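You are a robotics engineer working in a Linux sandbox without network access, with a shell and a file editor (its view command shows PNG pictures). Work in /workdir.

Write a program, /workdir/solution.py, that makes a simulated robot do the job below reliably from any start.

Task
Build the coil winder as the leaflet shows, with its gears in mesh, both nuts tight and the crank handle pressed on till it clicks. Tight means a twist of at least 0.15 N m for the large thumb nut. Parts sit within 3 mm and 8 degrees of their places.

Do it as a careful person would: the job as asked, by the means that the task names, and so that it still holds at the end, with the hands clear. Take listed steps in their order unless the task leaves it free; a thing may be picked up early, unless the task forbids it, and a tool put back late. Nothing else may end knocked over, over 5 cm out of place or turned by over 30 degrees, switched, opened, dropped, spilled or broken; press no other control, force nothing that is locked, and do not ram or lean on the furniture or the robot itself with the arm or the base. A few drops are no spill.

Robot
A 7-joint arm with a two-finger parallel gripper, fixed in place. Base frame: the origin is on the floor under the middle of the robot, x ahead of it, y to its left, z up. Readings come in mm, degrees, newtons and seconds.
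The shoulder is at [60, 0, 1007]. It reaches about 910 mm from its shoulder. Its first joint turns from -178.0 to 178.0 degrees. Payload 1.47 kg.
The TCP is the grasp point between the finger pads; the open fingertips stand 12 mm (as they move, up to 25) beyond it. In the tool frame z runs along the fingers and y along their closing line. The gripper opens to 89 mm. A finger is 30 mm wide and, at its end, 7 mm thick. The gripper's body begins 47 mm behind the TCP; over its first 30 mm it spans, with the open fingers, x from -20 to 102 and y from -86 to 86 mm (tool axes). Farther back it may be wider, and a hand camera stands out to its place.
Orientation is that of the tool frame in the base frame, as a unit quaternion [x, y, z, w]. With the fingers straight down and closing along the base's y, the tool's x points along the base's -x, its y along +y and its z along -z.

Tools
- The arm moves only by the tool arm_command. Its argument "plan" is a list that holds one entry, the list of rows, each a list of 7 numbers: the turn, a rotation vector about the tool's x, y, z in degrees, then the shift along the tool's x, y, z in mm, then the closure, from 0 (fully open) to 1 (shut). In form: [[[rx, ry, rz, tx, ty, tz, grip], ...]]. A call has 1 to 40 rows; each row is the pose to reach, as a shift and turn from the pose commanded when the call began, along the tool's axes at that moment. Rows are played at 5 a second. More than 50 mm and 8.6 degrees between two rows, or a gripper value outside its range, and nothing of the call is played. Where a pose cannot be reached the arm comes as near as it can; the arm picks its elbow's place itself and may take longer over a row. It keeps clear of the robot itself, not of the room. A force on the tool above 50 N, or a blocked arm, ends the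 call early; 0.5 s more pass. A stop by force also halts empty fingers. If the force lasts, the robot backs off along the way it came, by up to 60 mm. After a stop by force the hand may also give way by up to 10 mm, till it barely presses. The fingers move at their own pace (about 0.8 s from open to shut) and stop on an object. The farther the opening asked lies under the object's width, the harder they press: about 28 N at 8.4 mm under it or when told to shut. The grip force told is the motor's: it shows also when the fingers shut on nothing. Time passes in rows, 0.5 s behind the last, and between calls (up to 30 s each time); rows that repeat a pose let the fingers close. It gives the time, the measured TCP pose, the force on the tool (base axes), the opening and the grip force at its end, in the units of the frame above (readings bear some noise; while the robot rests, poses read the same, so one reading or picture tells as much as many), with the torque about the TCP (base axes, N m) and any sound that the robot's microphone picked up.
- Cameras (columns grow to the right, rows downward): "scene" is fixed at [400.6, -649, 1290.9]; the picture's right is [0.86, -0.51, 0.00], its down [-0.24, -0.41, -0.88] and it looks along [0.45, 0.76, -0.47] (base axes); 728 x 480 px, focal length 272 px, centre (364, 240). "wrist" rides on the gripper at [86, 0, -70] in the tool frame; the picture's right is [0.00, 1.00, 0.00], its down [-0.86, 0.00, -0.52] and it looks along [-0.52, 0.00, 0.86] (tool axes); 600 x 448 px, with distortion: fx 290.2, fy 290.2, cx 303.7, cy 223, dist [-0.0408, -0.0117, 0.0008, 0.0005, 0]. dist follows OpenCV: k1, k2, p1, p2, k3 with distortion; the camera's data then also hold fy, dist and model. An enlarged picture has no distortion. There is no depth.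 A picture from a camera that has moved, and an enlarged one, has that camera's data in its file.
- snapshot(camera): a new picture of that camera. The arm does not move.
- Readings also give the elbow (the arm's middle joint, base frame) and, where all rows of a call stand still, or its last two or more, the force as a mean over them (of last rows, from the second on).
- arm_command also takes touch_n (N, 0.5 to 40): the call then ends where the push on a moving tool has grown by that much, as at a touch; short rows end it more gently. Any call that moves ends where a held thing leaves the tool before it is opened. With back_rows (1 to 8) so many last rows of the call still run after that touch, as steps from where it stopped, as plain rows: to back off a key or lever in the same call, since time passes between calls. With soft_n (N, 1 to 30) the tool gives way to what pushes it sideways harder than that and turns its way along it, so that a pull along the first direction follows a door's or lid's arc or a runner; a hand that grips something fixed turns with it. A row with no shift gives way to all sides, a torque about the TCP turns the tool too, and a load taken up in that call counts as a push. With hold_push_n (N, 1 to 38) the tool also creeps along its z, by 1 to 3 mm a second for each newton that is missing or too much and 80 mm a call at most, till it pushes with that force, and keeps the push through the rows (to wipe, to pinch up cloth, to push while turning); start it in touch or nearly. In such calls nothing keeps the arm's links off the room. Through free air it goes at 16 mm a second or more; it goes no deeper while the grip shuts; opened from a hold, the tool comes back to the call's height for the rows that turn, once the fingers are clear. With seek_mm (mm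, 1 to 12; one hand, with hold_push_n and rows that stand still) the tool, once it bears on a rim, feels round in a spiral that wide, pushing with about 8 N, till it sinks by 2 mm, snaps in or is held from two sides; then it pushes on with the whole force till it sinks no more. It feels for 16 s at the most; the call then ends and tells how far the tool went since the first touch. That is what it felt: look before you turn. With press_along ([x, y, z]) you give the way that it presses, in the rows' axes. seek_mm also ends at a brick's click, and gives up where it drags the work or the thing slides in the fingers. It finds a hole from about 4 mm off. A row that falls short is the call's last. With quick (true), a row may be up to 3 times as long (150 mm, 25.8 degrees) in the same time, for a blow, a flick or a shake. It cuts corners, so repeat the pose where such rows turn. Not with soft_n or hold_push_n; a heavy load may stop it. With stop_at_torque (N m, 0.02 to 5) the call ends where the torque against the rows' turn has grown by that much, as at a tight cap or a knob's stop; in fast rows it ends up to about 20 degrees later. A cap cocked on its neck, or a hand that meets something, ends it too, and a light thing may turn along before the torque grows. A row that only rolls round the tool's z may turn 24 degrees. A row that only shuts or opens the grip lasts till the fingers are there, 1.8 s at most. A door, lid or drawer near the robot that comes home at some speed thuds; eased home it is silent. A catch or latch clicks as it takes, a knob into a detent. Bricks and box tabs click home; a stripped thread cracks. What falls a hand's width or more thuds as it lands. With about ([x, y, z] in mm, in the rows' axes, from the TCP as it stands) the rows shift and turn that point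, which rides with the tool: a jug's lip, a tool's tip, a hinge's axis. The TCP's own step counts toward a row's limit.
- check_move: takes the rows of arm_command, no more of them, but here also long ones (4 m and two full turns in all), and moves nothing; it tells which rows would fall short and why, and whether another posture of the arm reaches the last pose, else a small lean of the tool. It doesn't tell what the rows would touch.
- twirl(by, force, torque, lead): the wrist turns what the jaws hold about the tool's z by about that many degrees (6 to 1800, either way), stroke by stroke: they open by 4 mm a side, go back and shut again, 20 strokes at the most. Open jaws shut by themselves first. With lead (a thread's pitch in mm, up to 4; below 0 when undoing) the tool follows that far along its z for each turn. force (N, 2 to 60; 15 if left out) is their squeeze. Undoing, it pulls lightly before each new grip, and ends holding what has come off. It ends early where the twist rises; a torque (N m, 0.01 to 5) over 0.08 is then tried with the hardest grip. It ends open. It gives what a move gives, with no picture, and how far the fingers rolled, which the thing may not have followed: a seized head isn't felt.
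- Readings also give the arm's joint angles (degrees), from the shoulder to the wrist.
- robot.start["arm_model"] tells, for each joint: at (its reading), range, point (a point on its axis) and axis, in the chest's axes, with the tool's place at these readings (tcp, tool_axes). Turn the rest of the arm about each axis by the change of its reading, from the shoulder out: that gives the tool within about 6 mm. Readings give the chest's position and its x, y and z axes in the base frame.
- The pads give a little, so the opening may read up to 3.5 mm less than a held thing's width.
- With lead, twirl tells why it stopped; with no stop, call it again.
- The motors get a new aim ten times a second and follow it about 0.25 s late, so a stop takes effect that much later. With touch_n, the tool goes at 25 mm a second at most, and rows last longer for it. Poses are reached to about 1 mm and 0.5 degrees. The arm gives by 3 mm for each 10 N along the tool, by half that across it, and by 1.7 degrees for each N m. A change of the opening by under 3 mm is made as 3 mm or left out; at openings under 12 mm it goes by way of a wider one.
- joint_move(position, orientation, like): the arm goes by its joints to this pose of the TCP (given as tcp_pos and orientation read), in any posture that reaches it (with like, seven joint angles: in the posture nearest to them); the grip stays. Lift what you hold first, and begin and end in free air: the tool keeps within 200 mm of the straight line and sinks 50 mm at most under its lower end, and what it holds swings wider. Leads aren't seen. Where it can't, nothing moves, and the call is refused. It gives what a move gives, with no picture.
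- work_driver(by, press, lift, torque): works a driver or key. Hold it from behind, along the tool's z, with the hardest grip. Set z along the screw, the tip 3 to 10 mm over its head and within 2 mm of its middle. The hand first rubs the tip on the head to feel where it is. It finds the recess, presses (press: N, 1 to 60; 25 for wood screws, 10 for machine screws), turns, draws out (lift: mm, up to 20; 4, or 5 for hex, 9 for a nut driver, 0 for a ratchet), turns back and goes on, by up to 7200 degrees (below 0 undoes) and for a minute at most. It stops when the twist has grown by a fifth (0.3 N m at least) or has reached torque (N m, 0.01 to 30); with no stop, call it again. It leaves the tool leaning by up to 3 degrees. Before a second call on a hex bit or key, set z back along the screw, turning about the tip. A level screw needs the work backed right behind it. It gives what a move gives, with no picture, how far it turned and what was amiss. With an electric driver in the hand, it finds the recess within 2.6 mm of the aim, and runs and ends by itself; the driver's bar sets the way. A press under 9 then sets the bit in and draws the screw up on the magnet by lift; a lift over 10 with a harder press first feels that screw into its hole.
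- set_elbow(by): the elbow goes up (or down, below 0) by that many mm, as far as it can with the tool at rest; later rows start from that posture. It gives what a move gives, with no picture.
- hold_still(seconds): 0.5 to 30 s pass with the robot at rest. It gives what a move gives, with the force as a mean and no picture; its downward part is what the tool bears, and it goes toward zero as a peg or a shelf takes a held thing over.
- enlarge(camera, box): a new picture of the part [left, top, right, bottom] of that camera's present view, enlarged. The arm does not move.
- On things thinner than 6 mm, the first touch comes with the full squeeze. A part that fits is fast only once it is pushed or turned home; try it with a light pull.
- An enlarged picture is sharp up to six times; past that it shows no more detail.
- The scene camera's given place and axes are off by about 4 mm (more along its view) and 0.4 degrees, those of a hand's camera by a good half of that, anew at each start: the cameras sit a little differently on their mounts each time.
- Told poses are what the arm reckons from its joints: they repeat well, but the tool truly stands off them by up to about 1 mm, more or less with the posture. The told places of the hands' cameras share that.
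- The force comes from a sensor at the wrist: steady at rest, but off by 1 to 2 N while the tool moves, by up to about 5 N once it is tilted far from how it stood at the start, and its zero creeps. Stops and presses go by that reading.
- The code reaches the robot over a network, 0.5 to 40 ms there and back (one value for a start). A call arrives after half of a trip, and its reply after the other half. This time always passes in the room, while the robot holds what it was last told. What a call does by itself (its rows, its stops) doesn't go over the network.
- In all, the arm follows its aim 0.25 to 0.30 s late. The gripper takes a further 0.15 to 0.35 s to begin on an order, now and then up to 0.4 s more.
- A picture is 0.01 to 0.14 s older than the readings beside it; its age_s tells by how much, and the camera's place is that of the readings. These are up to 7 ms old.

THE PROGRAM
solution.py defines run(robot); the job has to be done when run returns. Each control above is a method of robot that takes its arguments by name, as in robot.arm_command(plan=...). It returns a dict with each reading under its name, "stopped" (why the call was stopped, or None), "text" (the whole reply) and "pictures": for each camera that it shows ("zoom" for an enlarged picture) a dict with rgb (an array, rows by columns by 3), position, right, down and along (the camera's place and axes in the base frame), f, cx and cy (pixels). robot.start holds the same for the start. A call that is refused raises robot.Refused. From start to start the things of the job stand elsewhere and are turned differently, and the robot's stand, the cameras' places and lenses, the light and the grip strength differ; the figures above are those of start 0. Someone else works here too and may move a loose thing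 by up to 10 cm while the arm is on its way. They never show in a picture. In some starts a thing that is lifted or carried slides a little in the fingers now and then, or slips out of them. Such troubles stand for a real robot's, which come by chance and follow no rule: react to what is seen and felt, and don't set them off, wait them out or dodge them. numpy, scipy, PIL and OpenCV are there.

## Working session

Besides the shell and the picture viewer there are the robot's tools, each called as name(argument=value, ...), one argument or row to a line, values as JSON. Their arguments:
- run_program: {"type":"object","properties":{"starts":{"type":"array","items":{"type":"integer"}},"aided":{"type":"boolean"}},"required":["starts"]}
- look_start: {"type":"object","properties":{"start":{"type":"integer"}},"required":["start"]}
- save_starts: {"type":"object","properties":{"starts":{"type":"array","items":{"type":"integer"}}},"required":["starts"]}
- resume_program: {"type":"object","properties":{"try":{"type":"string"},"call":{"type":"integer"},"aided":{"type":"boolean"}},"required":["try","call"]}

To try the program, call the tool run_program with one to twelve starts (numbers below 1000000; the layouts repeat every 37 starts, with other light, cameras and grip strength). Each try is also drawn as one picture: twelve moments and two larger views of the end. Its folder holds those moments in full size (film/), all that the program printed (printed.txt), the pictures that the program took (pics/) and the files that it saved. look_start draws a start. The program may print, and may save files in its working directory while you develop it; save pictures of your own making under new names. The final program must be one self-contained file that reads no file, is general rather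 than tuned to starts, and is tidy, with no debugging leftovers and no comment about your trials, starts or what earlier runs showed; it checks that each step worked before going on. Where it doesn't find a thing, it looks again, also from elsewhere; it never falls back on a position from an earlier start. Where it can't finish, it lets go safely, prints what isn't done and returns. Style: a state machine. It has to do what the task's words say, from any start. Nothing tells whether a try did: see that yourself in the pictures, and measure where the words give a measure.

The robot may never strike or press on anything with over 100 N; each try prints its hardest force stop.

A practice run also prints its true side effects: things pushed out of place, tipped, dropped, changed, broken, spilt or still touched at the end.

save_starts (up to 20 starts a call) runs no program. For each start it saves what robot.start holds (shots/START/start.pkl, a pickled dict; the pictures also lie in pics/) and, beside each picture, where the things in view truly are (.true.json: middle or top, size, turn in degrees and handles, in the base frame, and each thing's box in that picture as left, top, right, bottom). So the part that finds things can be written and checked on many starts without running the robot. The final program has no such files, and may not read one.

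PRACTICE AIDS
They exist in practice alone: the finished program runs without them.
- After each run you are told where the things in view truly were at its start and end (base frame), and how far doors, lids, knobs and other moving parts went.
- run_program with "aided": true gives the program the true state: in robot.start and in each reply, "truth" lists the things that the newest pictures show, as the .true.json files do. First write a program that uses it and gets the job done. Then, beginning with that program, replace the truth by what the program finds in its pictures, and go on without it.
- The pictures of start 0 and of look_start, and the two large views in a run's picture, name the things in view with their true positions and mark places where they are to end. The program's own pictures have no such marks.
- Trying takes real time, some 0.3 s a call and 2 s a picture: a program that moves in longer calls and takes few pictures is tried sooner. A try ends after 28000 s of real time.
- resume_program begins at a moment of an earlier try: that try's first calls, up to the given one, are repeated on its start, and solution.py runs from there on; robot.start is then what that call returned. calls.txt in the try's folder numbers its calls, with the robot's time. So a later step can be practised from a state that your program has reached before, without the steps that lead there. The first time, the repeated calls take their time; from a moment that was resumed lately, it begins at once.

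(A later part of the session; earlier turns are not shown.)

```bash
cd /workdir && wc -l src/*.py && cat src/00_head.py src/10_geometry.py src/20_shapes.py src/25_parts.py
```

```text
    9 src/00_head.py
   99 src/10_geometry.py
  115 src/20_shapes.py
  208 src/25_parts.py
  155 src/30_vision.py
  125 src/35_finding.py
  167 src/37_fitting.py
  170 src/40_room.py
  214 src/45_grasps.py
  139 src/50_arm.py
  535 src/60_job.py
 1936 total
"""Builds the coil winder of the leaflet."""
import functools
import itertools
import math

import cv2
import numpy as np
from scipy.optimize import least_squares
from scipy.spatial.transform import Rotation
# ---------------------------------------------------------------- poses (4 x 4, mm)

UP = np.array([0.0, 0.0, 1.0])


def pose(rotation=None, position=(0.0, 0.0, 0.0)):
    T = np.eye(4)
    if rotation is not None:
        T[:3, :3] = rotation
    T[:3, 3] = position
    return T


def turn(axis, degrees):
    """Rotation matrix about 'x', 'y' or 'z'."""
    c, s = math.cos(math.radians(degrees)), math.sin(math.radians(degrees))
    return np.array({'x': [[1, 0, 0], [0, c, -s], [0, s, c]],
                     'y': [[c, 0, s], [0, 1, 0], [-s, 0, c]],
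                     'z': [[c, -s, 0], [s, c, 0], [0, 0, 1]]}[axis], float)


def upright(position, yaw=0.0):
    return pose(turn('z', yaw), position)


def inverse(T):
    return pose(T[:3, :3].T, -T[:3, :3].T @ T[:3, 3])


def apply(T, points):
    return np.asarray(points, float) @ T[:3, :3].T + T[:3, 3]


def shifted(T, offset):
    """T moved by an offset in the base frame."""
    return pose(T[:3, :3], T[:3, 3] + offset)


def rotation_of(vector):
    return cv2.Rodrigues(np.asarray(vector, float))[0]


def swung(T, axis, degrees, centre):
    """T turned about the axis through centre."""
    R = rotation_of(math.radians(degrees) * axis)
    return pose(R @ T[:3, :3], centre + R @ (T[:3, 3] - centre))


def spun(T, degrees, centre):
    return swung(T, UP, degrees, centre)


def vector_of(rotation):
    return Rotation.from_matrix(rotation).as_rotvec()


def nudged(T, step):
    """T shifted by step[:3] and turned about its origin by step[3:] (radians, base axes)."""
    return pose(rotation_of(step[3:]) @ T[:3, :3], T[:3, 3] + step[:3])


def difference(A, B):
    """The step that nudges B onto A."""
    return np.r_[A[:3, 3] - B[:3, 3], vector_of(A[:3, :3] @ B[:3, :3].T)]


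def heading(vector):
    return math.degrees(math.atan2(vector[1], vector[0]))


def direction(degrees):
    return turn('z', degrees)[:, 0]


def yaw_of(T):
    return heading(T[:3, 0])


def tilt_of(T):
    return math.degrees(math.acos(np.clip(T[2, 2], -1.0, 1.0)))


def wrap(degrees, period=360.0):
    return (degrees + period / 2) % period - period / 2


def apart(a, b):
    """Horizontal distance between two points."""
    return math.hypot(a[0] - b[0], a[1] - b[1])


def toppled(yaw, tilt):
    """The rotation of a thing whose top has fallen by tilt towards yaw."""
    return turn('z', yaw) @ turn('y', tilt)


def hand_rotation(yaw, lean=0.0):
    """Fingers down with the camera towards `yaw`; `lean` swings the fingertips to the camera's side."""
    return turn('z', yaw) @ turn('x', 180) @ turn('y', lean)
# ---------------------------------------------------------------- shapes


class Shape:
    """A rigid thing as the camera sees it: sharp edges, round walls and the solids that hide them."""

    def __init__(self):
        self.points = np.zeros((0, 3))
        self.tangents = np.zeros((0, 3))
        self.walls = []
        self.cylinders = []
        self.boxes = []

    def _add(self, points, tangents):
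        self.points = np.r_[self.points, points]
        self.tangents = np.r_[self.tangents, tangents]
        return self

    def ring(self, radius, z, count=40, x=0.0, y=0.0):
        a = np.arange(count) * 2 * np.pi / count
        return self._add(np.c_[x + radius * np.cos(a), y + radius * np.sin(a), np.full(count, z)],
                         np.c_[-np.sin(a), np.cos(a), np.zeros(count)])

    def line(self, start, end, count, margin=0.15):
        start, end = np.array(start, float), np.array(end, float)
        along = np.linspace(margin, 1 - margin, count)[:, None] if count > 1 else np.array([[0.5]])
        tangent = (end - start) / np.linalg.norm(end - start)
        return self._add(start + along * (end - start), np.tile(tangent, (count, 1)))

    def hexagon(self, across_flats, z, down_to=None):
        """A hexagon with a corner on the x axis, and its upright edges as far as down_to."""
        corners = [direction(60 * k) * across_flats / math.sqrt(3) for k in range(7)]
        for a, b in zip(corners, corners[1:]):
            self.line(a + z * UP, b + z * UP, 8)
            if down_to is not None:
                self.line(a + z * UP, a + down_to * UP, 5)
        return self

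    def rectangle(self, half_x, half_y, z, count=50):
        for side in (-1, 1):
            self.line((-half_x, side * half_y, z), (half_x, side * half_y, z), count, 0.03)
            self.line((side * half_x, -half_y, z), (side * half_x, half_y, z), count * 2 // 5, 0.08)
        return self

    def teeth(self, count, first, z, flank):
        """The flanks of a gear with a tooth at the angle `first`; flank lists (radius, half thickness)."""
        for k, side in itertools.product(range(count), (-1, 1)):
            corners = [turn('z', first + 360 * k / count) @ (r, side * half, z) for r, half in flank]
            for a, b in zip(corners, corners[1:]):
                self.line(a, b, 1)
        return self

    def cylinder(self, radius, z0, z1, x=0.0, y=0.0, outline=True):
        self.cylinders.append((x, y, radius, z0, z1))
        if outline:
            self.walls.append((x, y, radius, z0, z1))
        return self

    def box(self, low, high):
        self.boxes.append((np.array(low, float), np.array(high, float)))
        return self

    def include(self, other, offset):
        """Adds another shape, shifted by offset."""
        def moved(x, y, radius, z0, z1):
            return x + offset[0], y + offset[1], radius, z0 + offset[2], z1 + offset[2]

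        self.walls += [moved(*wall) for wall in other.walls]
        self.cylinders += [moved(*cylinder) for cylinder in other.cylinders]
        self.boxes += [(low + offset, high + offset) for low, high in other.boxes]
        return self._add(other.points + offset, other.tangents)

    def edges(self, eye):
        """Edge points and their tangents, with the outlines of the round walls as seen from eye."""
        points, tangents = [self.points], [self.tangents]
        for x, y, radius, z0, z1 in self.walls:
            distance = math.hypot(eye[0] - x, eye[1] - y)
            if distance < 1.5 * radius:
                continue
            z = np.linspace(z0 + 0.5, z1 - 0.5, 14 if z1 - z0 > 5.5 else 3)
            for side in (-1, 1):
                a = math.atan2(eye[1] - y, eye[0] - x) + side * math.acos(radius / distance)
                rim = [x + radius * math.cos(a), y + radius * math.sin(a)]
                points.append(np.c_[np.tile(rim, (len(z), 1)), z])
                tangents.append(np.tile(UP, (len(z), 1)))
        return np.concatenate(points), np.concatenate(tangents)

    def hides(self, points, eye, grow):
        """Which points the solids, grown by `grow`, hide from eye (all in the shape's frame)."""
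        ray = eye - points
        ray[np.abs(ray) < 1e-9] = 1e-9
        hidden = np.zeros(len(points), bool)
        for x, y, radius, z0, z1 in self.cylinders:
            a, b = (z0 - grow - points[:, 2]) / ray[:, 2], (z1 + grow - points[:, 2]) / ray[:, 2]
            near, far = np.maximum(np.minimum(a, b), 0), np.minimum(np.maximum(a, b), 1)
            offset, flat = points[:, :2] - (x, y), ray[:, :2]
            closest = np.clip(-(offset * flat).sum(1) / (flat * flat).sum(1), near, far)
            miss = np.linalg.norm(offset + closest[:, None] * flat, axis=1)
            hidden |= (near < far) & (miss < radius + grow)
        for low, high in self.boxes:
            a, b = (low - grow - points) / ray, (high + grow - points) / ray
            hidden |= np.maximum(np.minimum(a, b).max(1), 0) < np.minimum(np.maximum(a, b).min(1), 1)
        return hidden

    def clearances(self, points):
        """For each solid, carried down to the ground, how far the points are outside it."""
        def outside(beside, above):
            return np.hypot(np.maximum(beside, 0), np.maximum(above, 0)) + np.minimum(np.maximum(beside, above), 0)

        x, y, z = np.moveaxis(points, -1, 0)
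        for centre_x, centre_y, radius, _, top in self.cylinders:
            yield outside(np.hypot(x - centre_x, y - centre_y) - radius, z - top)
        for low, high in self.boxes:
            yield outside(np.maximum(np.maximum(low[0] - x, x - high[0]), np.maximum(low[1] - y, y - high[1])),
                          z - high[2])
# ---------------------------------------------------------------- the kit (mm; origins at the middle of the foot)

BENCH_Z = 730.0
BENCH_DEPTH = 345.0  # from the leaflets' feet to the front edge
LEAFLET_TOP = 1000.0
AXLE = 38.43  # from one gear pin to the next
STUD = 88.1  # from the middle of the base to a stud
CRANK = 20.0  # from the middle of the wheel to its pin
BIG_FLANK = ((23.6, 1.66), (25.0, 1.66), (26.5, 1.22), (28.0, 0.6))
SMALL_FLANK = ((10.2, 1.6), (11.0, 1.7), (12.3, 1.45), (13.6, 0.6))


def base_shape():
    """The orange pin is on the -x side."""
    shape = Shape().box((-106, -45, 0), (106, 45, 12))
    for x in (-AXLE, 0.0, AXLE):
        shape.ring(14.2, 12, 48, x).ring(6.9, 13, 24, x).cylinder(3, 13, 45, x)
        shape.ring(3, 44.8, 16, x).ring(2, 45.8, 16, x)
    for x in (-STUD, STUD):
        shape.ring(3, 12, 16, x).cylinder(3, 12, 44, x).cylinder(2.6, 44, 50.5, x, outline=False)
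        shape.ring(2, 50.7, 24, x)
    return shape


def gear_shape(teeth, z, keyed):
    """A gear's upper face, with a tooth (big gears) or a gap (small ones) on the x axis.

    Without keyed, only what looks the same however it is turned.
    """
    flank, root = (BIG_FLANK, 23.5) if teeth == 26 else (SMALL_FLANK, 9.5)
    shape = Shape().cylinder(flank[-1][0], z - 10, z, outline=False)
    if not keyed:
        return shape.ring(root, z, 60).ring(flank[-1][0] - 0.6, z, 30)
    if teeth == 26:
        for k in range(6):
            shape.ring(3.5, z, 14, *(16 * direction(60 * k)[:2]))
    return shape.teeth(teeth, 0 if teeth == 26 else 15, z, flank)


def shaft_gear_shape(teeth, shoulder, keyed=True):
    top = shoulder + 12
    shape = gear_shape(teeth, 10, keyed).cylinder(8, 10, shoulder - 0.5).cylinder(6, shoulder, top, outline=False)
    shape.ring(8, 10).ring(8, shoulder - 0.6).ring(3.08, top, 32)
    return shape.hexagon(12.08, top, shoulder) if keyed else shape.ring(6.4, top, 24)


def double_gear_shape(keyed=True):
    return gear_shape(26, 22, keyed).ring(3.08, 22, 32).cylinder(13.7, 0, 12, outline=False)


def riser_shape():
    shape = Shape().cylinder(8, 0.4, 11.6).cylinder(7.6, 0, 12, outline=False).ring(8, 11.55).ring(8, 0.2)
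    return shape.ring(7.6, 12).ring(3.55, 12, 24).ring(3.55, 0, 24)


def pillar_shape():
    shape = Shape().cylinder(9, 0.4, 25.6).cylinder(8.6, 0, 26, outline=False).ring(9, 25.6, 48).ring(9, 0.4)
    return shape.ring(8.6, 26, 48).ring(3.2, 26, 24).ring(3.2, 0, 24)


def nut_shape():
    shape = Shape().ring(10.9, 13, 48).ring(3.6, 13, 24).ring(11.45, 12.5).ring(11.45, 3.4).ring(10.9, 3)
    return shape.ring(3.6, 0, 24).ring(8, 0).cylinder(11.45, 3.4, 12.6).cylinder(8.4, 0, 13, outline=False)


def plate_shape():
    shape = Shape().box((-102, -18, 0), (102, 18, 6)).rectangle(102, 18, 6).ring(3.55, 6, 24)
    for side in (-1, 1):
        shape.ring(8.55, 6, 40, side * AXLE).ring(3.55, 6, 24, side * STUD)
    return shape


def wheel_shape(keyed=True):
    shape = Shape().ring(28, 12, 60).ring(29, 11, 60).ring(29, 0.3, 60).cylinder(29, 0, 11)
    shape.cylinder(28, 11, 12, outline=False)
    if not keyed:
        return shape.ring(6.6, 12, 24)
    return shape.hexagon(12.45, 12).ring(2, 26, 20, CRANK).ring(3, 12, 16, CRANK).cylinder(3, 12, 25, CRANK)


def bobbin_shape(keyed=True):
    shape = Shape().cylinder(12, 3, 29).ring(12, 3)
    for z in (0, 29):
        shape.ring(19, z, 48).ring(19, z + 3, 48).cylinder(19, z, z + 3)
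    return shape.hexagon(12.45, 32) if keyed else shape.ring(6.6, 32, 24).ring(6.6, 0, 24)


def handle_shape():
    shape = Shape().cylinder(8, 0, 16).cylinder(9, 18, 23.8).cylinder(7.8, 16, 18, outline=False)
    return shape.cylinder(5.9, 23.8, 26.9, outline=False).ring(8, 0).ring(8, 16).ring(9, 23.8).ring(6, 26.9)


class Kind:
    """A sort of part.

    The fingers take it across `width`, with their tips `floor` above its foot. From above it makes
    a patch of this `colour` and `area`. It looks the same after a turn by `period` (0 if round).
    Fallen over, it comes to rest at one of `tilts`; with `two_ended` it may go on either way up.
    """

    def __init__(self, name, build, radius, height, width, floor, colour, area, period=0, tilts=(), two_ended=False):
        self.name, self.radius, self.height, self.width, self.floor = name, radius, height, width, floor
        self.colour, self.area, self.period, self.tilts, self.two_ended = colour, area, period, tilts, two_ended
        self.shape = build()
        self.rough = build(keyed=False) if period and name != 'plate' else self.shape
        self.plain = two_ended or not period
        self.good = 0.35 if colour == 'black' else 0.5
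        if name == 'plate':
            self.hull = np.array(list(itertools.product((-102, 102), (-18, 18), (0, height))), float)
            self.spots = [((x, 0, height), 36) for x in (-63, 63)]
        else:
            self.hull = np.array([r * direction(a) + z * UP for _, _, r, *ends in self.rough.cylinders
                                  for z in ends for a in np.arange(0, 360, 22.5)])
            self.spots = [((0, 0, height / 2), math.hypot(radius, height / 2) + 3)]

    def middle(self, T):
        return apply(T, (0, 0, self.height / 2))

    def lowest(self, T):
        return apply(T, self.hull)[:, 2].min()

    def resting(self, place, rotation):
        """The pose with this rotation in which it touches the level of place, with its middle over that."""
        x, y, _ = rotation[:, 2] * self.height / 2
        return pose(rotation, place - np.array([x, y, self.lowest(pose(rotation))]))

    def reversed(self, T):
        """The pose T with the ends swapped."""
        return T @ pose(turn('x', 180), (0, 0, self.height))


ORANGE = Kind('orange gear', functools.partial(shaft_gear_shape, 26, 32.5), 28, 44.5, 16, 15, 'orange', 2650, 180,
              tilts=(122, 90))
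TEAL = Kind('teal gear', double_gear_shape, 28, 22, 55.7, 11.5, 'teal', 2650, 180, tilts=(180, 90, 40))
YELLOW = Kind('yellow gear', functools.partial(shaft_gear_shape, 12, 20.5), 13.7, 32.5, 16, 12, 'yellow', 800, 60,
              tilts=(108,))
RISER = Kind('riser', riser_shape, 8, 12, 16, 2, 'purple', 270, tilts=(90,), two_ended=True)
PILLAR = Kind('pillar', pillar_shape, 9, 26, 18, 8, 'white', 290, tilts=(90,), two_ended=True)
PLATE = Kind('plate', plate_shape, 104, 6, 36, -1, 'orange', 7700, 180, two_ended=True)
NUT = Kind('nut', nut_shape, 11.5, 13, 23, 3, 'yellow', 530, tilts=(180, 90))
WHEEL = Kind('wheel', wheel_shape, 29, 26, 58, 2, 'red', 2950, 360, tilts=(164, 90))
BOBBIN = Kind('bobbin', bobbin_shape, 19, 32, 38, 2, 'blue', 1400, 60, tilts=(90,), two_ended=True)
HANDLE = Kind('handle', handle_shape, 9, 27, 18, 7, 'black', 370, tilts=(180, 88))
BASE = base_shape()


class Step:
    """A part and its place: x along the base, the height of its seat and of the tip that it goes over.

    mate is the step whose part it has to be turned to suit.
    """

    def __init__(self, name, kind, x, seat, tip, mate=None):
        self.name, self.kind, self.x, self.seat, self.tip, self.mate = name, kind, x, seat, tip, mate


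CRANK_GEAR = Step('the orange gear on its pin', ORANGE, -AXLE, 13, 45.8)
DOUBLE_GEAR = Step('the teal gear on the middle pin', TEAL, 0, 13, 45.8, CRANK_GEAR)
SPINDLE_GEAR = Step('the yellow gear on the riser', YELLOW, AXLE, 25, 45.8, DOUBLE_GEAR)
HAND_WHEEL = Step('the wheel on the orange gear', WHEEL, -AXLE, 45.5, 57.5, CRANK_GEAR)
STEPS = [
    CRANK_GEAR,
    Step('the riser on the yellow pin', RISER, AXLE, 13, 45.8),
    DOUBLE_GEAR,
    SPINDLE_GEAR,
    Step('the pillar at the orange end', PILLAR, -STUD, 12, 50.7),
    Step('the pillar at the yellow end', PILLAR, STUD, 12, 50.7),
    Step('the top plate', PLATE, 0, 38, 57.5),
    Step('the nut at the orange end', NUT, -STUD, 44, 50.7),
    Step('the nut at the yellow end', NUT, STUD, 44, 50.7),
    HAND_WHEEL,
    Step('the bobbin on the yellow gear', BOBBIN, AXLE, 45.5, 57.5, SPINDLE_GEAR),
    Step('the handle on the wheel', HANDLE, -AXLE, 57.5, 71.5, HAND_WHEEL),
]

# ---------------------------------------------------------------- the hand

FULL_OPENING = 88.8
PLAY = 14  # how much wider than a part the fingers open to take it


def tip_reach(opening):
    """How far the fingertips stand beyond the TCP."""
    return 24.9 - 54 + math.sqrt(54 ** 2 - (opening / 2 - 10) ** 2)


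@functools.lru_cache(maxsize=None)
def finger_shape(opening):
    shape, tip, half = Shape(), tip_reach(opening), opening / 2
    for width, thickness, start, end in ((15, 7, 0, 20), (15, 14, 20, 40), (18, 30, 40, 56), (20, 46, 56, 100)):
        shape.box((-width, half, tip - end), (width, half + thickness, tip - start))
        shape.box((-width, -half - thickness, tip - end), (width, -half, tip - start))
    return shape.box((-35, -70, -110), (35, 70, -50))


@functools.lru_cache(maxsize=None)
def hand_points(opening):
    """Points on the hand's surface, and the room to leave about each."""
    tip, half = tip_reach(max(opening - PLAY, 0)), opening / 2
    fingers, body = [], []
    for side in (-1, 1):
        for back, thickness, width in ((0, 7, 15), (10, 7, 15), (20, 9, 15), (30, 14, 15), (42, 24, 18), (56, 38, 20)):
            fingers += itertools.product(np.linspace(-width, width, 5), (side * half, side * (half + thickness)),
                                         [tip - back])
        body += itertools.product((-20, 20), (0, side * (half + 42)), (-47, -77))
        body += itertools.product((40, 70, 102), (0, side * 25, side * 50), (-47, -100))
    body += [48 * direction(a) - back * UP for a in range(0, 360, 45) for back in (100, 150, 200, 250, 300)]
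    return np.array(fingers + body, float), np.r_[np.zeros(len(fingers)), np.full(len(body), 7.0)]
```

```bash
cd /workdir && cat src/60_job.py
```

```text
# ---------------------------------------------------------------- the job

SURVEY = ((470, -10, 15), (470, 35, 15), (470, 80, 15), (660, 88, 20), (660, 58, 20), (660, 25, 20), (660, -10, 20))
MOST_SETBACKS, MOST_PICKS, MOST_SURVEYS = 9, 8, 3  # for each step
RECOGNISED = 0.56  # the quality of fit from which a loose thing is taken to be the part
SEATED = 1.4  # how far over its seat a part may seem to be when it bears on it


def survey_pose(radius, azimuth, lean):
    return hand_at(SHOULDER + radius * direction(azimuth) + 38 * UP, 0, lean)


class Job:
    """A state machine: each state is a method that returns the next one, or None at the end."""

    def __init__(self, robot):
        self.robot, self.arm, self.room = robot, Arm(robot), Room()
        self.base_lost = False
        self.begin(STEPS[0])

    def begin(self, step):
        self.step = step
        self.part = None  # the pose in which the step's part was found
        self.grasp = None
        self.held = None  # the part's pose in the tool frame
        self.seat = None  # the pose that the part is to have
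        self.hold = None  # the tool's pose on the part
        self.looks = 0  # how often the part is still to be looked for at its place, if it is missed
        self.tight = False
        self.rejected = []  # where patches proved not to be the part
        self.setbacks = self.picks = self.surveys = self.attempts = 0

    def advance(self, state):
        try:
            return state()
        except (Setback, self.robot.Refused) as trouble:
            print(f'setback: {trouble}'[:90])
            say(f'SETBACK {trouble}')
            self.setbacks += 1
            if state in (self.give_up, self.retire):
                return self.retire if state == self.give_up else None
            return self.recover if self.setbacks <= MOST_SETBACKS else self.give_up

    # ------------------------------------------------------------ moving

    @property
    def kind(self):
        return self.step.kind

    def outline(self):
        """Points of the hand and of what it holds, in the tool frame."""
        points = hand_points(round(self.arm.opening))[0]
        return points if self.held is None else np.r_[points, apply(self.held, self.kind.hull)]

    def stand_high(self):
        """Takes the arm up, and into its usual posture."""
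        arm, room = self.arm, self.room
        high = shifted(arm.tool, (1090 - arm.tool[2, 3]) * UP)
        arm.move(room.cleared(high, self.outline(), 0) if room.wall else high)
        arm.jump(shifted(survey_pose(*SURVEY[0]), 45 * UP), (-10, 0, 0, 110, 0, 55, 0))

    def go(self, goal):
        """Travels over the things on the bench to goal."""
        if self.arm.flipped:
            self.stand_high()
        self.arm.follow(*self.room.route(self.arm.aim, goal, self.outline()))
        self.arm.lift_elbow()

    def handiest(self, poses, costs):
        """The one of these poses at which the held part is best put down."""
        costs = costs + self.room.cost(poses @ inverse(self.held), self.grasp.opening - 5)
        if not np.isfinite(costs.min()):
            self.attempts += 3
            raise Setback(f'there is no way to put down the {self.kind.name} as it is held')
        return poses[costs.argmin()]

    def any_rests(self):
        """Poses in which the held part, as it is, may be put on the bench, and their costs."""
        part = self.arm.tool @ self.held
        spots = free_spots(self.room, self.kind, self.kind.middle(part))
        if not spots:
            raise Setback('there is no free spot on the bench')
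        return (np.concatenate([rests_at(self.kind, spot, part[:3, :3]) for spot, _ in spots]),
                np.repeat([cost for _, cost in spots], len(YAWS)))

    def put_down(self, rests):
        """Lowers the held part until it rests on the bench, lets go and rises."""
        arm, rest = self.arm, self.handiest(*rests)
        self.go(shifted(rest @ inverse(self.held), HOVER * UP))
        self.measure_held()
        tool = rest @ inverse(self.held)
        if not arm.feel(shifted(tool, 7 * UP), 6, 5.0):
            arm.feel(shifted(tool, -7 * UP), 2, 0.8)
        if arm.tool[2, 3] > tool[2, 3] + 2.5:
            arm.feel(shifted(tool, -7 * UP), 5, 0.8)
        arm.open_to(self.grasp.opening)
        self.held = None
        arm.rise(HOVER)

    def viewpoint(self, foot):
        """A tool pose at which the open hand would be about the part standing at foot, turned unlike it is now."""
        kind, room = self.kind, self.room
        tools = np.concatenate([around(foot, YAWS) @ standing_hold(kind, lean, kind.floor) for lean in (0, 15, 30, 45)])
        twist, lean = hand_angles(tools)
        costs = room.cost(tools, round(self.arm.opening)) + (lean / 20) ** 2
        costs += 2 * (np.abs(wrap(twist - hand_angles(self.arm.tool)[0])) < 40)
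        return room.cleared(tools[costs.argmin()], self.outline(), room.ceiling())

    def lookout(self, seat):
        """A tool pose near seat from which the held part does not hide its place."""
        room, step, tool = self.room, self.step, seat @ inverse(self.held)
        probes = apply(seat, list(itertools.product((-12, 0, 12), (-12, 0, 12), (0, step.tip - step.seat))))
        raised = shifted(tool, (room.ceiling() - seat[2, 3]) * UP)
        eye, back, options = MOUNT[:3, 3], inverse(self.held), [(99.0, raised)]
        for reach, angle in itertools.product((25, 40, 55, 70), range(0, 360, 30)):
            T = shifted(raised, reach * direction(angle))
            if stretch(T) < LONGEST + 4 and room.wall_clearance(apply(T, self.outline())).min() > 10:
                local = apply(inverse(T), probes)
                hidden = finger_shape(round(self.arm.opening)).hides(local, eye, 1.0)
                hidden |= step.kind.shape.hides(apply(back, local), apply(back, eye), 1.0)
                local = apply(inverse(MOUNT), local)
                hidden |= (np.abs(local[:, :2] / local[:, 2:]) > (0.95, 0.7)).any(1)
                options.append((10 * hidden.mean() + apart(apply(T, eye), seat[:3, 3]) / 80 + reach / 100, T))
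        return min(options, key=lambda option: option[0])[1]

    # ------------------------------------------------------------ looking

    def load(self):
        return [] if self.held is None else [(self.kind.shape, self.arm.tool @ self.held)]

    def glance(self):
        """Looks at the bench, and renews the patches that are in good view; returns the view and its patches."""
        room, view = self.room, self.arm.view()
        others = room.things() + self.load()

        def in_view(blob):
            rim = blob.centre + np.array([(blob.length / 2 + 8) * direction(a) for a in range(0, 360, 45)])
            near = apart(blob.centre, view.eye) < 1.3 * (view.eye[2] - BENCH_Z)
            return near and view.inside(view.project(rim)).all() and view.unhidden(rim, others).all()

        seen = find_blobs(view, room.wall, others)
        room.blobs = merge_blobs([blob for blob in room.blobs if not in_view(blob)] + seen)
        return view, seen

    def candidates(self, blobs):
        """Those of the patches that may be the step's part, the likeliest first."""
        kind = self.kind

        def unlikeness(blob):
            return 2 * abs(math.log(blob.area / kind.area)) + apart(blob.centre, self.room.base[:3, 3]) / 400

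        return sorted((blob for blob in blobs if blob.colour == kind.colour and 0.2 < blob.area / kind.area < 2.5
                       and all(apart(blob.centre, place) > 15 for place in self.rejected)), key=unlikeness)

    def measure_loose(self, view, blob, place):
        """Measures the step's part near place on the bench, where view shows the patch blob."""
        kind, others = self.kind, self.room.things()
        if kind is PLATE:
            return fit_plate(view, blob, others)
        close = self.arm.zoom(place + kind.height / 2 * UP, kind.spots[0][1] + 8)
        fits = [fit_standing([close], kind, upright(place), others, 10, 1.0)]
        if kind.plain:
            fits += [fit_fallen(close, kind, place, tilt, others) for tilt in kind.tilts
                     if fits[0].quality < 0.8 or tilt == 180]
        return max(fits, key=lambda fit: fit.quality - 0.08 * max(abs(kind.lowest(fit.T) - place[2]), 1))

    def measure_all_round(self, place):
        """Measures the step's part near place by its outline from three sides."""
        arm, room, kind = self.arm, self.room, self.kind
        views, blobs = [], []
        for twist in (-120, 0, 120):
            self.go(room.cleared(hand_at(place + 110 * UP, twist, 0), self.outline(), room.ceiling()))
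            views.append(arm.zoom(place + kind.height / 2 * UP, kind.spots[0][1] + 25))
            seen = self.candidates(find_blobs(views[-1], room.wall, room.things()))
            if not seen:
                return Fit(upright(place))
            blobs.append(min(seen, key=lambda blob: apart(blob.centre, place)))
        fit = fit_outlines(views, blobs, kind)
        say('outlines', fit.quality, kind.middle(fit.T), heading(fit.T[:3, 2]), tilt_of(fit.T), kind.lowest(fit.T))
        if tilt_of(fit.T) < 20:
            return fit_turned(views, kind, fit.T, (2, 2, 2, 4, 4, 4), room.things())
        return fit

    def edges_known(self):
        """Whether the part can be measured by its edges: how a fallen one is turned about its axis is not known."""
        return not self.kind.period or tilt_of(self.part) < 20

    def measure_held(self):
        if self.edges_known():
            views = self.arm.zooms(self.kind, self.arm.tool @ self.held)
            fit = fit_held(views, self.kind, views[0].tool @ self.held)
            if fit.quality < self.kind.good:
                self.attempts += 1
                raise Setback(f'the {self.kind.name} is not seen between the fingers')
            self.held = inverse(views[0].tool) @ fit.T

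    def seen_on_base(self, fit, name):
        if fit.quality < 0.45:
            self.base_lost = True
            raise Setback(f'the {name} is not seen where it was')
        return fit.T

    def track_base(self):
        """Measures the base anew, since it stands loose."""
        room = self.room
        room.base = self.seen_on_base(fit_assembly(self.arm.view(), room.assembly(), room.base, self.load(), 8, 3), 'base')

    def measure_pins(self):
        """Measures the pins or studs that the held part is to go on."""
        room, step = self.room, self.step
        places = (-STUD, 0, STUD) if step.kind is PLATE else (step.x,)
        views = [self.arm.zoom(apply(room.base, (x, 0, (step.seat + step.tip) / 2)), 28) for x in places]
        others = room.things()[1:] + self.load()
        T = search(views, BASE, [room.base], others, 0.5, *slides(3, 0.5))
        fit = refine(views, BASE, T, (1, 1, 0.2, 0.01, 0.01, 0.3 if step.kind is PLATE else 0.05), others, FINE)
        T = self.seen_on_base(fit, f'place of the {step.kind.name}')
        room.base = upright(T[:3, 3], yaw_of(T))

    def measure_mate(self):
        """Measures how the part's mate is turned and, if that carries it, where it is."""
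        room, mate = self.room, self.step.mate
        kind, known, carries = mate.kind, room.fitted[mate], mate.x == self.step.x
        radius = 20 if carries and kind is not WHEEL else 34
        view = self.arm.zoom(apply(room.base @ known, (0, 0, kind.height - 6)), radius)
        fit = fit_standing([view], kind, room.base @ known, room.things(mate) + self.load(), 2, 0.2)
        T = self.seen_on_base(fit, kind.name)
        if carries:
            room.base = shifted(room.base, (T[:3, 3] - apply(room.base, known[:3, 3])) * (1, 1, 0))
        room.fitted[mate] = upright(known[:3, 3], yaw_of(inverse(room.base) @ T))

    def over_seat(self):
        """How far the held part is above its seat."""
        return (self.arm.tool @ self.held)[2, 3] - self.seat[2, 3]

    # ------------------------------------------------------------ states: finding and fetching

    def survey(self):
        """Looks over the whole bench from high up, from other places each time."""
        arm, room = self.arm, self.room
        arm.grip = 0.0
        self.stand_high()
        views = []
        for radius, azimuth, lean in SURVEY:
            arm.move(survey_pose(radius - 25 * self.surveys, azimuth + (0, 12, -12)[self.surveys % 3], lean))
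            views.append(arm.view())
        self.rejected, self.surveys = [], self.surveys + 1
        room.wall = room.wall or find_wall(views)
        room.blobs = merge_blobs([blob for view in views for blob in find_blobs(view, room.wall, room.things())])
        return self.find_base if room.base is None else self.locate

    def find_base(self):
        """Measures the base, and with it how the camera sits on the hand."""
        arm, room = self.arm, self.room
        for guess in base_guesses(room.blobs):
            middle = apply(guess, (0, 0, 20))
            tool = room.cleared(hand_at(middle + 90 * UP, 0, 0), np.array([135 * direction(a) for a in YAWS]), 0)
            over = max(0.0, stretch(tool) - LONGEST + 15)
            position = tool[:3, 3] - over * direction(heading(middle - SHOULDER))
            views = []
            for twist in (-110, 0, 110):
                self.go(hand_at(position, twist, 0))
                views.append(arm.zoom(middle, 65))
            correction, fit = calibrate(views, guess)
            if fit.quality > 0.6:
                arm.correction, room.base = correction, upright(fit.T[:3, 3], yaw_of(fit.T))
                return self.next_step
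        return self.survey if self.surveys < MOST_SURVEYS else self.give_up

    def refind_base(self):
        """Looks for the base from high up, after it has been moved."""
        arm, room = self.arm, self.room
        middle = room.base[:3, 3]
        tool = hand_at(middle + 220 * UP - (80 + 10 * self.setbacks) * direction(heading(middle - SHOULDER)), 0, 20)
        self.go(room.cleared(tool, self.outline(), 0))
        room.base = self.seen_on_base(fit_assembly(arm.view(), room.assembly(), room.base, self.load(), 120, 40), 'base')
        self.base_lost = False
        return self.recover

    def next_step(self):
        left = [step for step in STEPS if step not in self.room.fitted]
        if not left:
            print('the coil winder is built')
            return self.retire
        self.begin(left[0])
        return self.locate

    def locate(self):
        """Goes over the likeliest patch and measures the part there."""
        arm, room, kind = self.arm, self.room, self.kind
        blobs = self.candidates(room.loose())
        if not blobs:
            return self.survey if self.surveys < MOST_SURVEYS else self.give_up
        expected = blobs[0]
        arm.grip = 1 - (kind.width + PLAY) / FULL_OPENING
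        grasp = direct_grasp(room, self.step, upright(expected.centre + 12 * UP * (kind is PLATE)))
        self.go(shifted(grasp.tool, HOVER * UP) if grasp.cost < 12 else self.viewpoint(expected.centre + HOVER * UP))
        view, seen = self.glance()
        blob = min(self.candidates(seen), key=lambda b: apart(b.centre, expected.centre), default=None)
        if blob is not None and apart(blob.centre, expected.centre) < 30:
            if blob.doubt > 2 and kind is PLATE:
                blob = expected
            place = (blob if blob.doubt < 2 else expected).centre
            fit = self.measure_loose(view, blob, place)
            if fit.quality < RECOGNISED and kind.colour in HUES and kind is not PLATE:
                fit = self.measure_all_round(place)
            if fit.quality > RECOGNISED:
                self.part = fit.T
                return self.pick
        self.rejected.append(expected.centre)
        return self.locate

    def pick(self):
        """Takes the part and lifts it."""
        arm, room, kind = self.arm, self.room, self.kind
        self.picks, self.attempts = self.picks + 1, 0
        if self.picks > MOST_PICKS:
            return self.give_up
        grasp = self.grasp = choose_grasp(room, self.step, self.part)
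        if grasp.tool is None:
            self.rejected.append(self.part[:3, 3])
            raise Setback(f'there is no way to take the {kind.name}')
        say('grasp', round(grasp.cost, 1), hand_angles(grasp.tool), grasp.rests is not None, tilt_of(self.part))
        arm.grip = 1 - grasp.opening / FULL_OPENING
        self.go(shifted(grasp.tool, HOVER * UP))
        if arm.feel(grasp.tool, 6, 5.0):
            room.snags.append(grasp.tool)
            raise Setback(f'the fingers met something on their way to the {kind.name}')
        arm.settle(grasp.tool)
        held = inverse(arm.tool) @ self.part
        if self.edges_known():
            views = arm.zooms(kind, self.part)
            slant = 2 if tilt_of(self.part) > 1 else 0.01
            fit = refine(views, kind.shape, self.part, (1, 1, 1, slant, slant, 2 if kind.period else slant), (), FINE)
            if fit.quality < 0.7 * kind.good:
                raise Setback(f'the {kind.name} is no longer there')
            held = inverse(views[0].tool) @ fit.T
        arm.shut()
        if not -4.5 < arm.opening - grasp.width < 2:
            raise Setback(f'the fingers did not close on the {kind.name}')
        self.held = shifted(held, (0, -kind.middle(held)[1], 0))
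        room.blobs = [b for b in room.blobs if b.colour != kind.colour or b.distance(kind.middle(self.part)) > 3]
        arm.rise(HOVER)
        self.measure_held()
        return self.aim if grasp.rests is None else self.set_down

    def set_down(self):
        """Puts the part on a free spot, to take it anew."""
        self.put_down(self.grasp.rests)
        self.glance()
        return self.locate

    # ------------------------------------------------------------ states: fitting

    def aim(self):
        """Brings the part to just over its place."""
        arm, room, step = self.arm, self.room, self.step
        seat = self.handiest(*room.seats(step))
        if step.kind is NUT:
            tools, cost = stroke(room, seat[:3, 3], inverse(self.held))
            seat = tools[0] @ self.held if np.isfinite(cost) else seat
        self.seat, self.hold, self.looks = seat, inverse(self.held), 1
        self.go(self.lookout(seat))
        self.measure_held()
        self.track_base()
        if not step.mate or step.mate.x != step.x:
            self.measure_pins()
        if step.mate:
            self.measure_mate()
        self.seat = room.seat_like(step, seat)
        tool = self.seat @ inverse(self.held)
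        arm.move(shifted(tool, (arm.aim[2, 3] - tool[2, 3]) * UP), shifted(tool, (step.tip - step.seat + 7) * UP))
        self.measure_held()
        self.hold = inverse(self.held)
        arm.settle(shifted(self.seat @ self.hold, (step.tip - step.seat + 2) * UP))
        return self.insert

    def insert(self):
        """Lowers the part onto its seat; a nut as far as its thread, the handle as far as it goes lightly."""
        arm = self.arm
        slack = {NUT: 6.2, HANDLE: 5.0}.get(self.kind, SEATED)
        arm.clicked = False
        self.attempts += 1
        for tries, newtons in enumerate((4.5, 11, 11, 14)):
            if tries > 1:
                arm.seek(10, 2)
            arm.feel(shifted(arm.aim, -(self.over_seat() + 1 + newtons / 3) * UP), newtons, 1.5 if tries == 0 else 1.0)
            say('left', self.over_seat())
            if self.over_seat() > slack:
                self.measure_held()
            if self.over_seat() < slack:
                return self.screw if self.kind is NUT else self.release
        raise Setback(f'the {self.kind.name} stops {self.over_seat():.1f} mm over its seat')

    def screw(self):
        """Runs the nut down its stud, stroke by stroke, until it is tight."""
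        arm, turned, height = self.arm, 0.0, 1.0
        tools = stroke(self.room, self.seat[:3, 3], self.hold)[0]
        if len(tools) < 5:
            raise Setback('there is no room to turn the nut')

        def reached():
            return int(np.argmax([np.trace(T[:3, :3].T @ arm.tool[:3, :3]) for T in tools]))

        if self.held is None:
            self.go(shifted(tools[0], 45 * UP))
            arm.feel(shifted(tools[0], height * UP), 6, 3.0)
            arm.shut()
        else:
            height = self.over_seat() - 0.5
        while turned < 9 * 360:
            first = reached()
            sinking = np.linspace(height, height - 7.5 * (len(tools) - first) / 360 - 0.4, len(tools) - first)
            arm.play([shifted(T, z * UP) for T, z in zip(tools[first:], sinking)], stop_at_torque=0.12)
            turned += max(7.5 * (reached() - first), 60)
            arm.open_to(release_opening(NUT))
            self.held, height = None, 1.0
            arm.play([shifted(T, height * UP) for T in [*tools[reached()::-3], tools[0], tools[0]]], quick=True)
            if self.tighten(7.5 * (len(tools) - 1)):
                return self.release
        raise Setback('the nut does not come tight')

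    def tighten(self, sweep):
        """Grips the nut and turns it in small steps while it resists; returns whether it bore the twist wanted."""
        arm, zero, twists = self.arm, self.arm.twist, []
        arm.shut()
        if arm.opening < NUT.width - 5:
            raise Setback('the nut is not between the fingers')
        while len(twists) < 3 or max(twists[-3:]) > 0.05 and len(twists) < min(sweep, 100) // 3:
            arm.play([spun(arm.aim, -3.0, self.seat[:3, 3])])
            twists.append(arm.twist - zero)
            if twists[-1] > 0.235:
                break
        say('twists', np.array(twists))
        self.tight = max(twists) > 0.18
        return self.tight

    def release(self):
        self.arm.open_to(release_opening(self.kind))
        self.held, self.looks = None, 3
        self.arm.rise(45)
        return self.check

    def inspect(self):
        """Takes the camera to the part's place."""
        self.go(self.viewpoint(self.seat[:3, 3] + 45 * UP))
        return self.check

    def check(self):
        """Looks whether the part is at its place, and how high."""
        arm, room, step, kind = self.arm, self.room, self.step, self.kind
        room.fitted.pop(step, None)
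        self.track_base()
        seat = room.seat_like(step, self.seat)
        axle = apply(room.base, (step.x, 0, 0))
        seats = [spun(seat, turned, axle) for turned in ((0, -6, 6, -12, 12, -18, 18) if kind is HANDLE else (0,))]
        fit = fit_on_pin(arm.zooms(kind, seat), kind, seats, step.tip - step.seat, room.things())
        over = fit.T[2, 3] - seat[2, 3]
        say('over', over)
        if fit.quality < kind.good:
            self.looks -= 1
            raise Setback(f'the {kind.name} is not seen at its place')
        seat = self.seat = shifted(fit.T, -over * UP) if kind is HANDLE else seat
        if kind is NUT and not self.tight and over < 5.5:
            return self.screw
        if over > (5.5 if kind is HANDLE else 2.6):
            self.part = upright(fit.T[:3, 3], yaw_of(fit.T))
            return self.pick
        room.fitted[step] = upright(apply(inverse(room.base), seat[:3, 3]), yaw_of(inverse(room.base) @ fit.T))
        return self.press if kind is HANDLE and not arm.clicked else self.next_step

    def press(self):
        """Presses on the handle with the shut fingertips, harder and harder until it clicks."""
        arm, tool = self.arm, pressing_pose(self.room, apply(self.seat, (0, 0, HANDLE.height)))
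        arm.grip = 1.0
        self.go(shifted(tool, 22 * UP))
        zero, pushed = arm.force[2], np.zeros(3)
        if not arm.feel(shifted(tool, -9 * UP), 4, 1.5):
            raise Setback('the handle is not felt on its pin')
        while not arm.clicked and arm.force[2] - zero < 47 and pushed[2] > -70:
            step = np.r_[tool[:2, 3] - arm.tool[:2, 3], -3.5]
            if arm.play([shifted(arm.aim, step * k / 4) for k in (1, 2, 3, 4, 4)]):
                break
            pushed += step
            say('press', arm.force, arm.tool[:3, 3] - tool[:3, 3])
        arm.move(shifted(arm.aim, -pushed), shifted(arm.aim, 35 * UP - pushed), mm=15.0)
        if not arm.clicked:
            raise Setback('the handle does not click')
        arm.open_to(release_opening(HANDLE))
        return self.check

    # ------------------------------------------------------------ states: when things go wrong, and the end

    def recover(self):
        """Backs off after a setback, and decides how to go on."""
        arm, room = self.arm, self.room
        if self.held is not None and arm.opening < self.grasp.width - 6:
            self.held = None
        if self.held is None:
            arm.open_to(max(arm.opening, self.grasp.opening - 5 if self.grasp else 0))
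        arm.rise(max(0.0, room.ceiling() - apply(arm.tool, self.outline())[:, 2].min()))
        if room.base is None:
            return self.survey
        if self.base_lost:
            return self.refind_base
        if self.held is not None:
            if self.attempts >= 3:
                self.grasp.rests, self.looks = self.any_rests(), 0
            return self.aim if self.grasp.rests is None else self.set_down
        self.robot.hold_still(seconds=2)
        self.glance()
        return self.inspect if self.looks > 0 else self.locate

    def give_up(self):
        """Says what is left undone, and puts down what is held."""
        print('not done:', '; '.join(step.name for step in STEPS[STEPS.index(self.step):]))
        if self.held is not None:
            self.put_down(self.any_rests())
        return self.retire

    def retire(self):
        """Takes the hand well clear of the work."""
        arm = self.arm
        arm.open_to(arm.opening + 6)
        self.held = None
        arm.rise(30)
        goal = survey_pose(470, heading(arm.tool[:3, 3] - SHOULDER), 0)
        if self.room.wall:
            self.go(goal)


def run(robot):
    job = Job(robot)
    state = job.survey
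    while state:
        state = job.advance(state)
```

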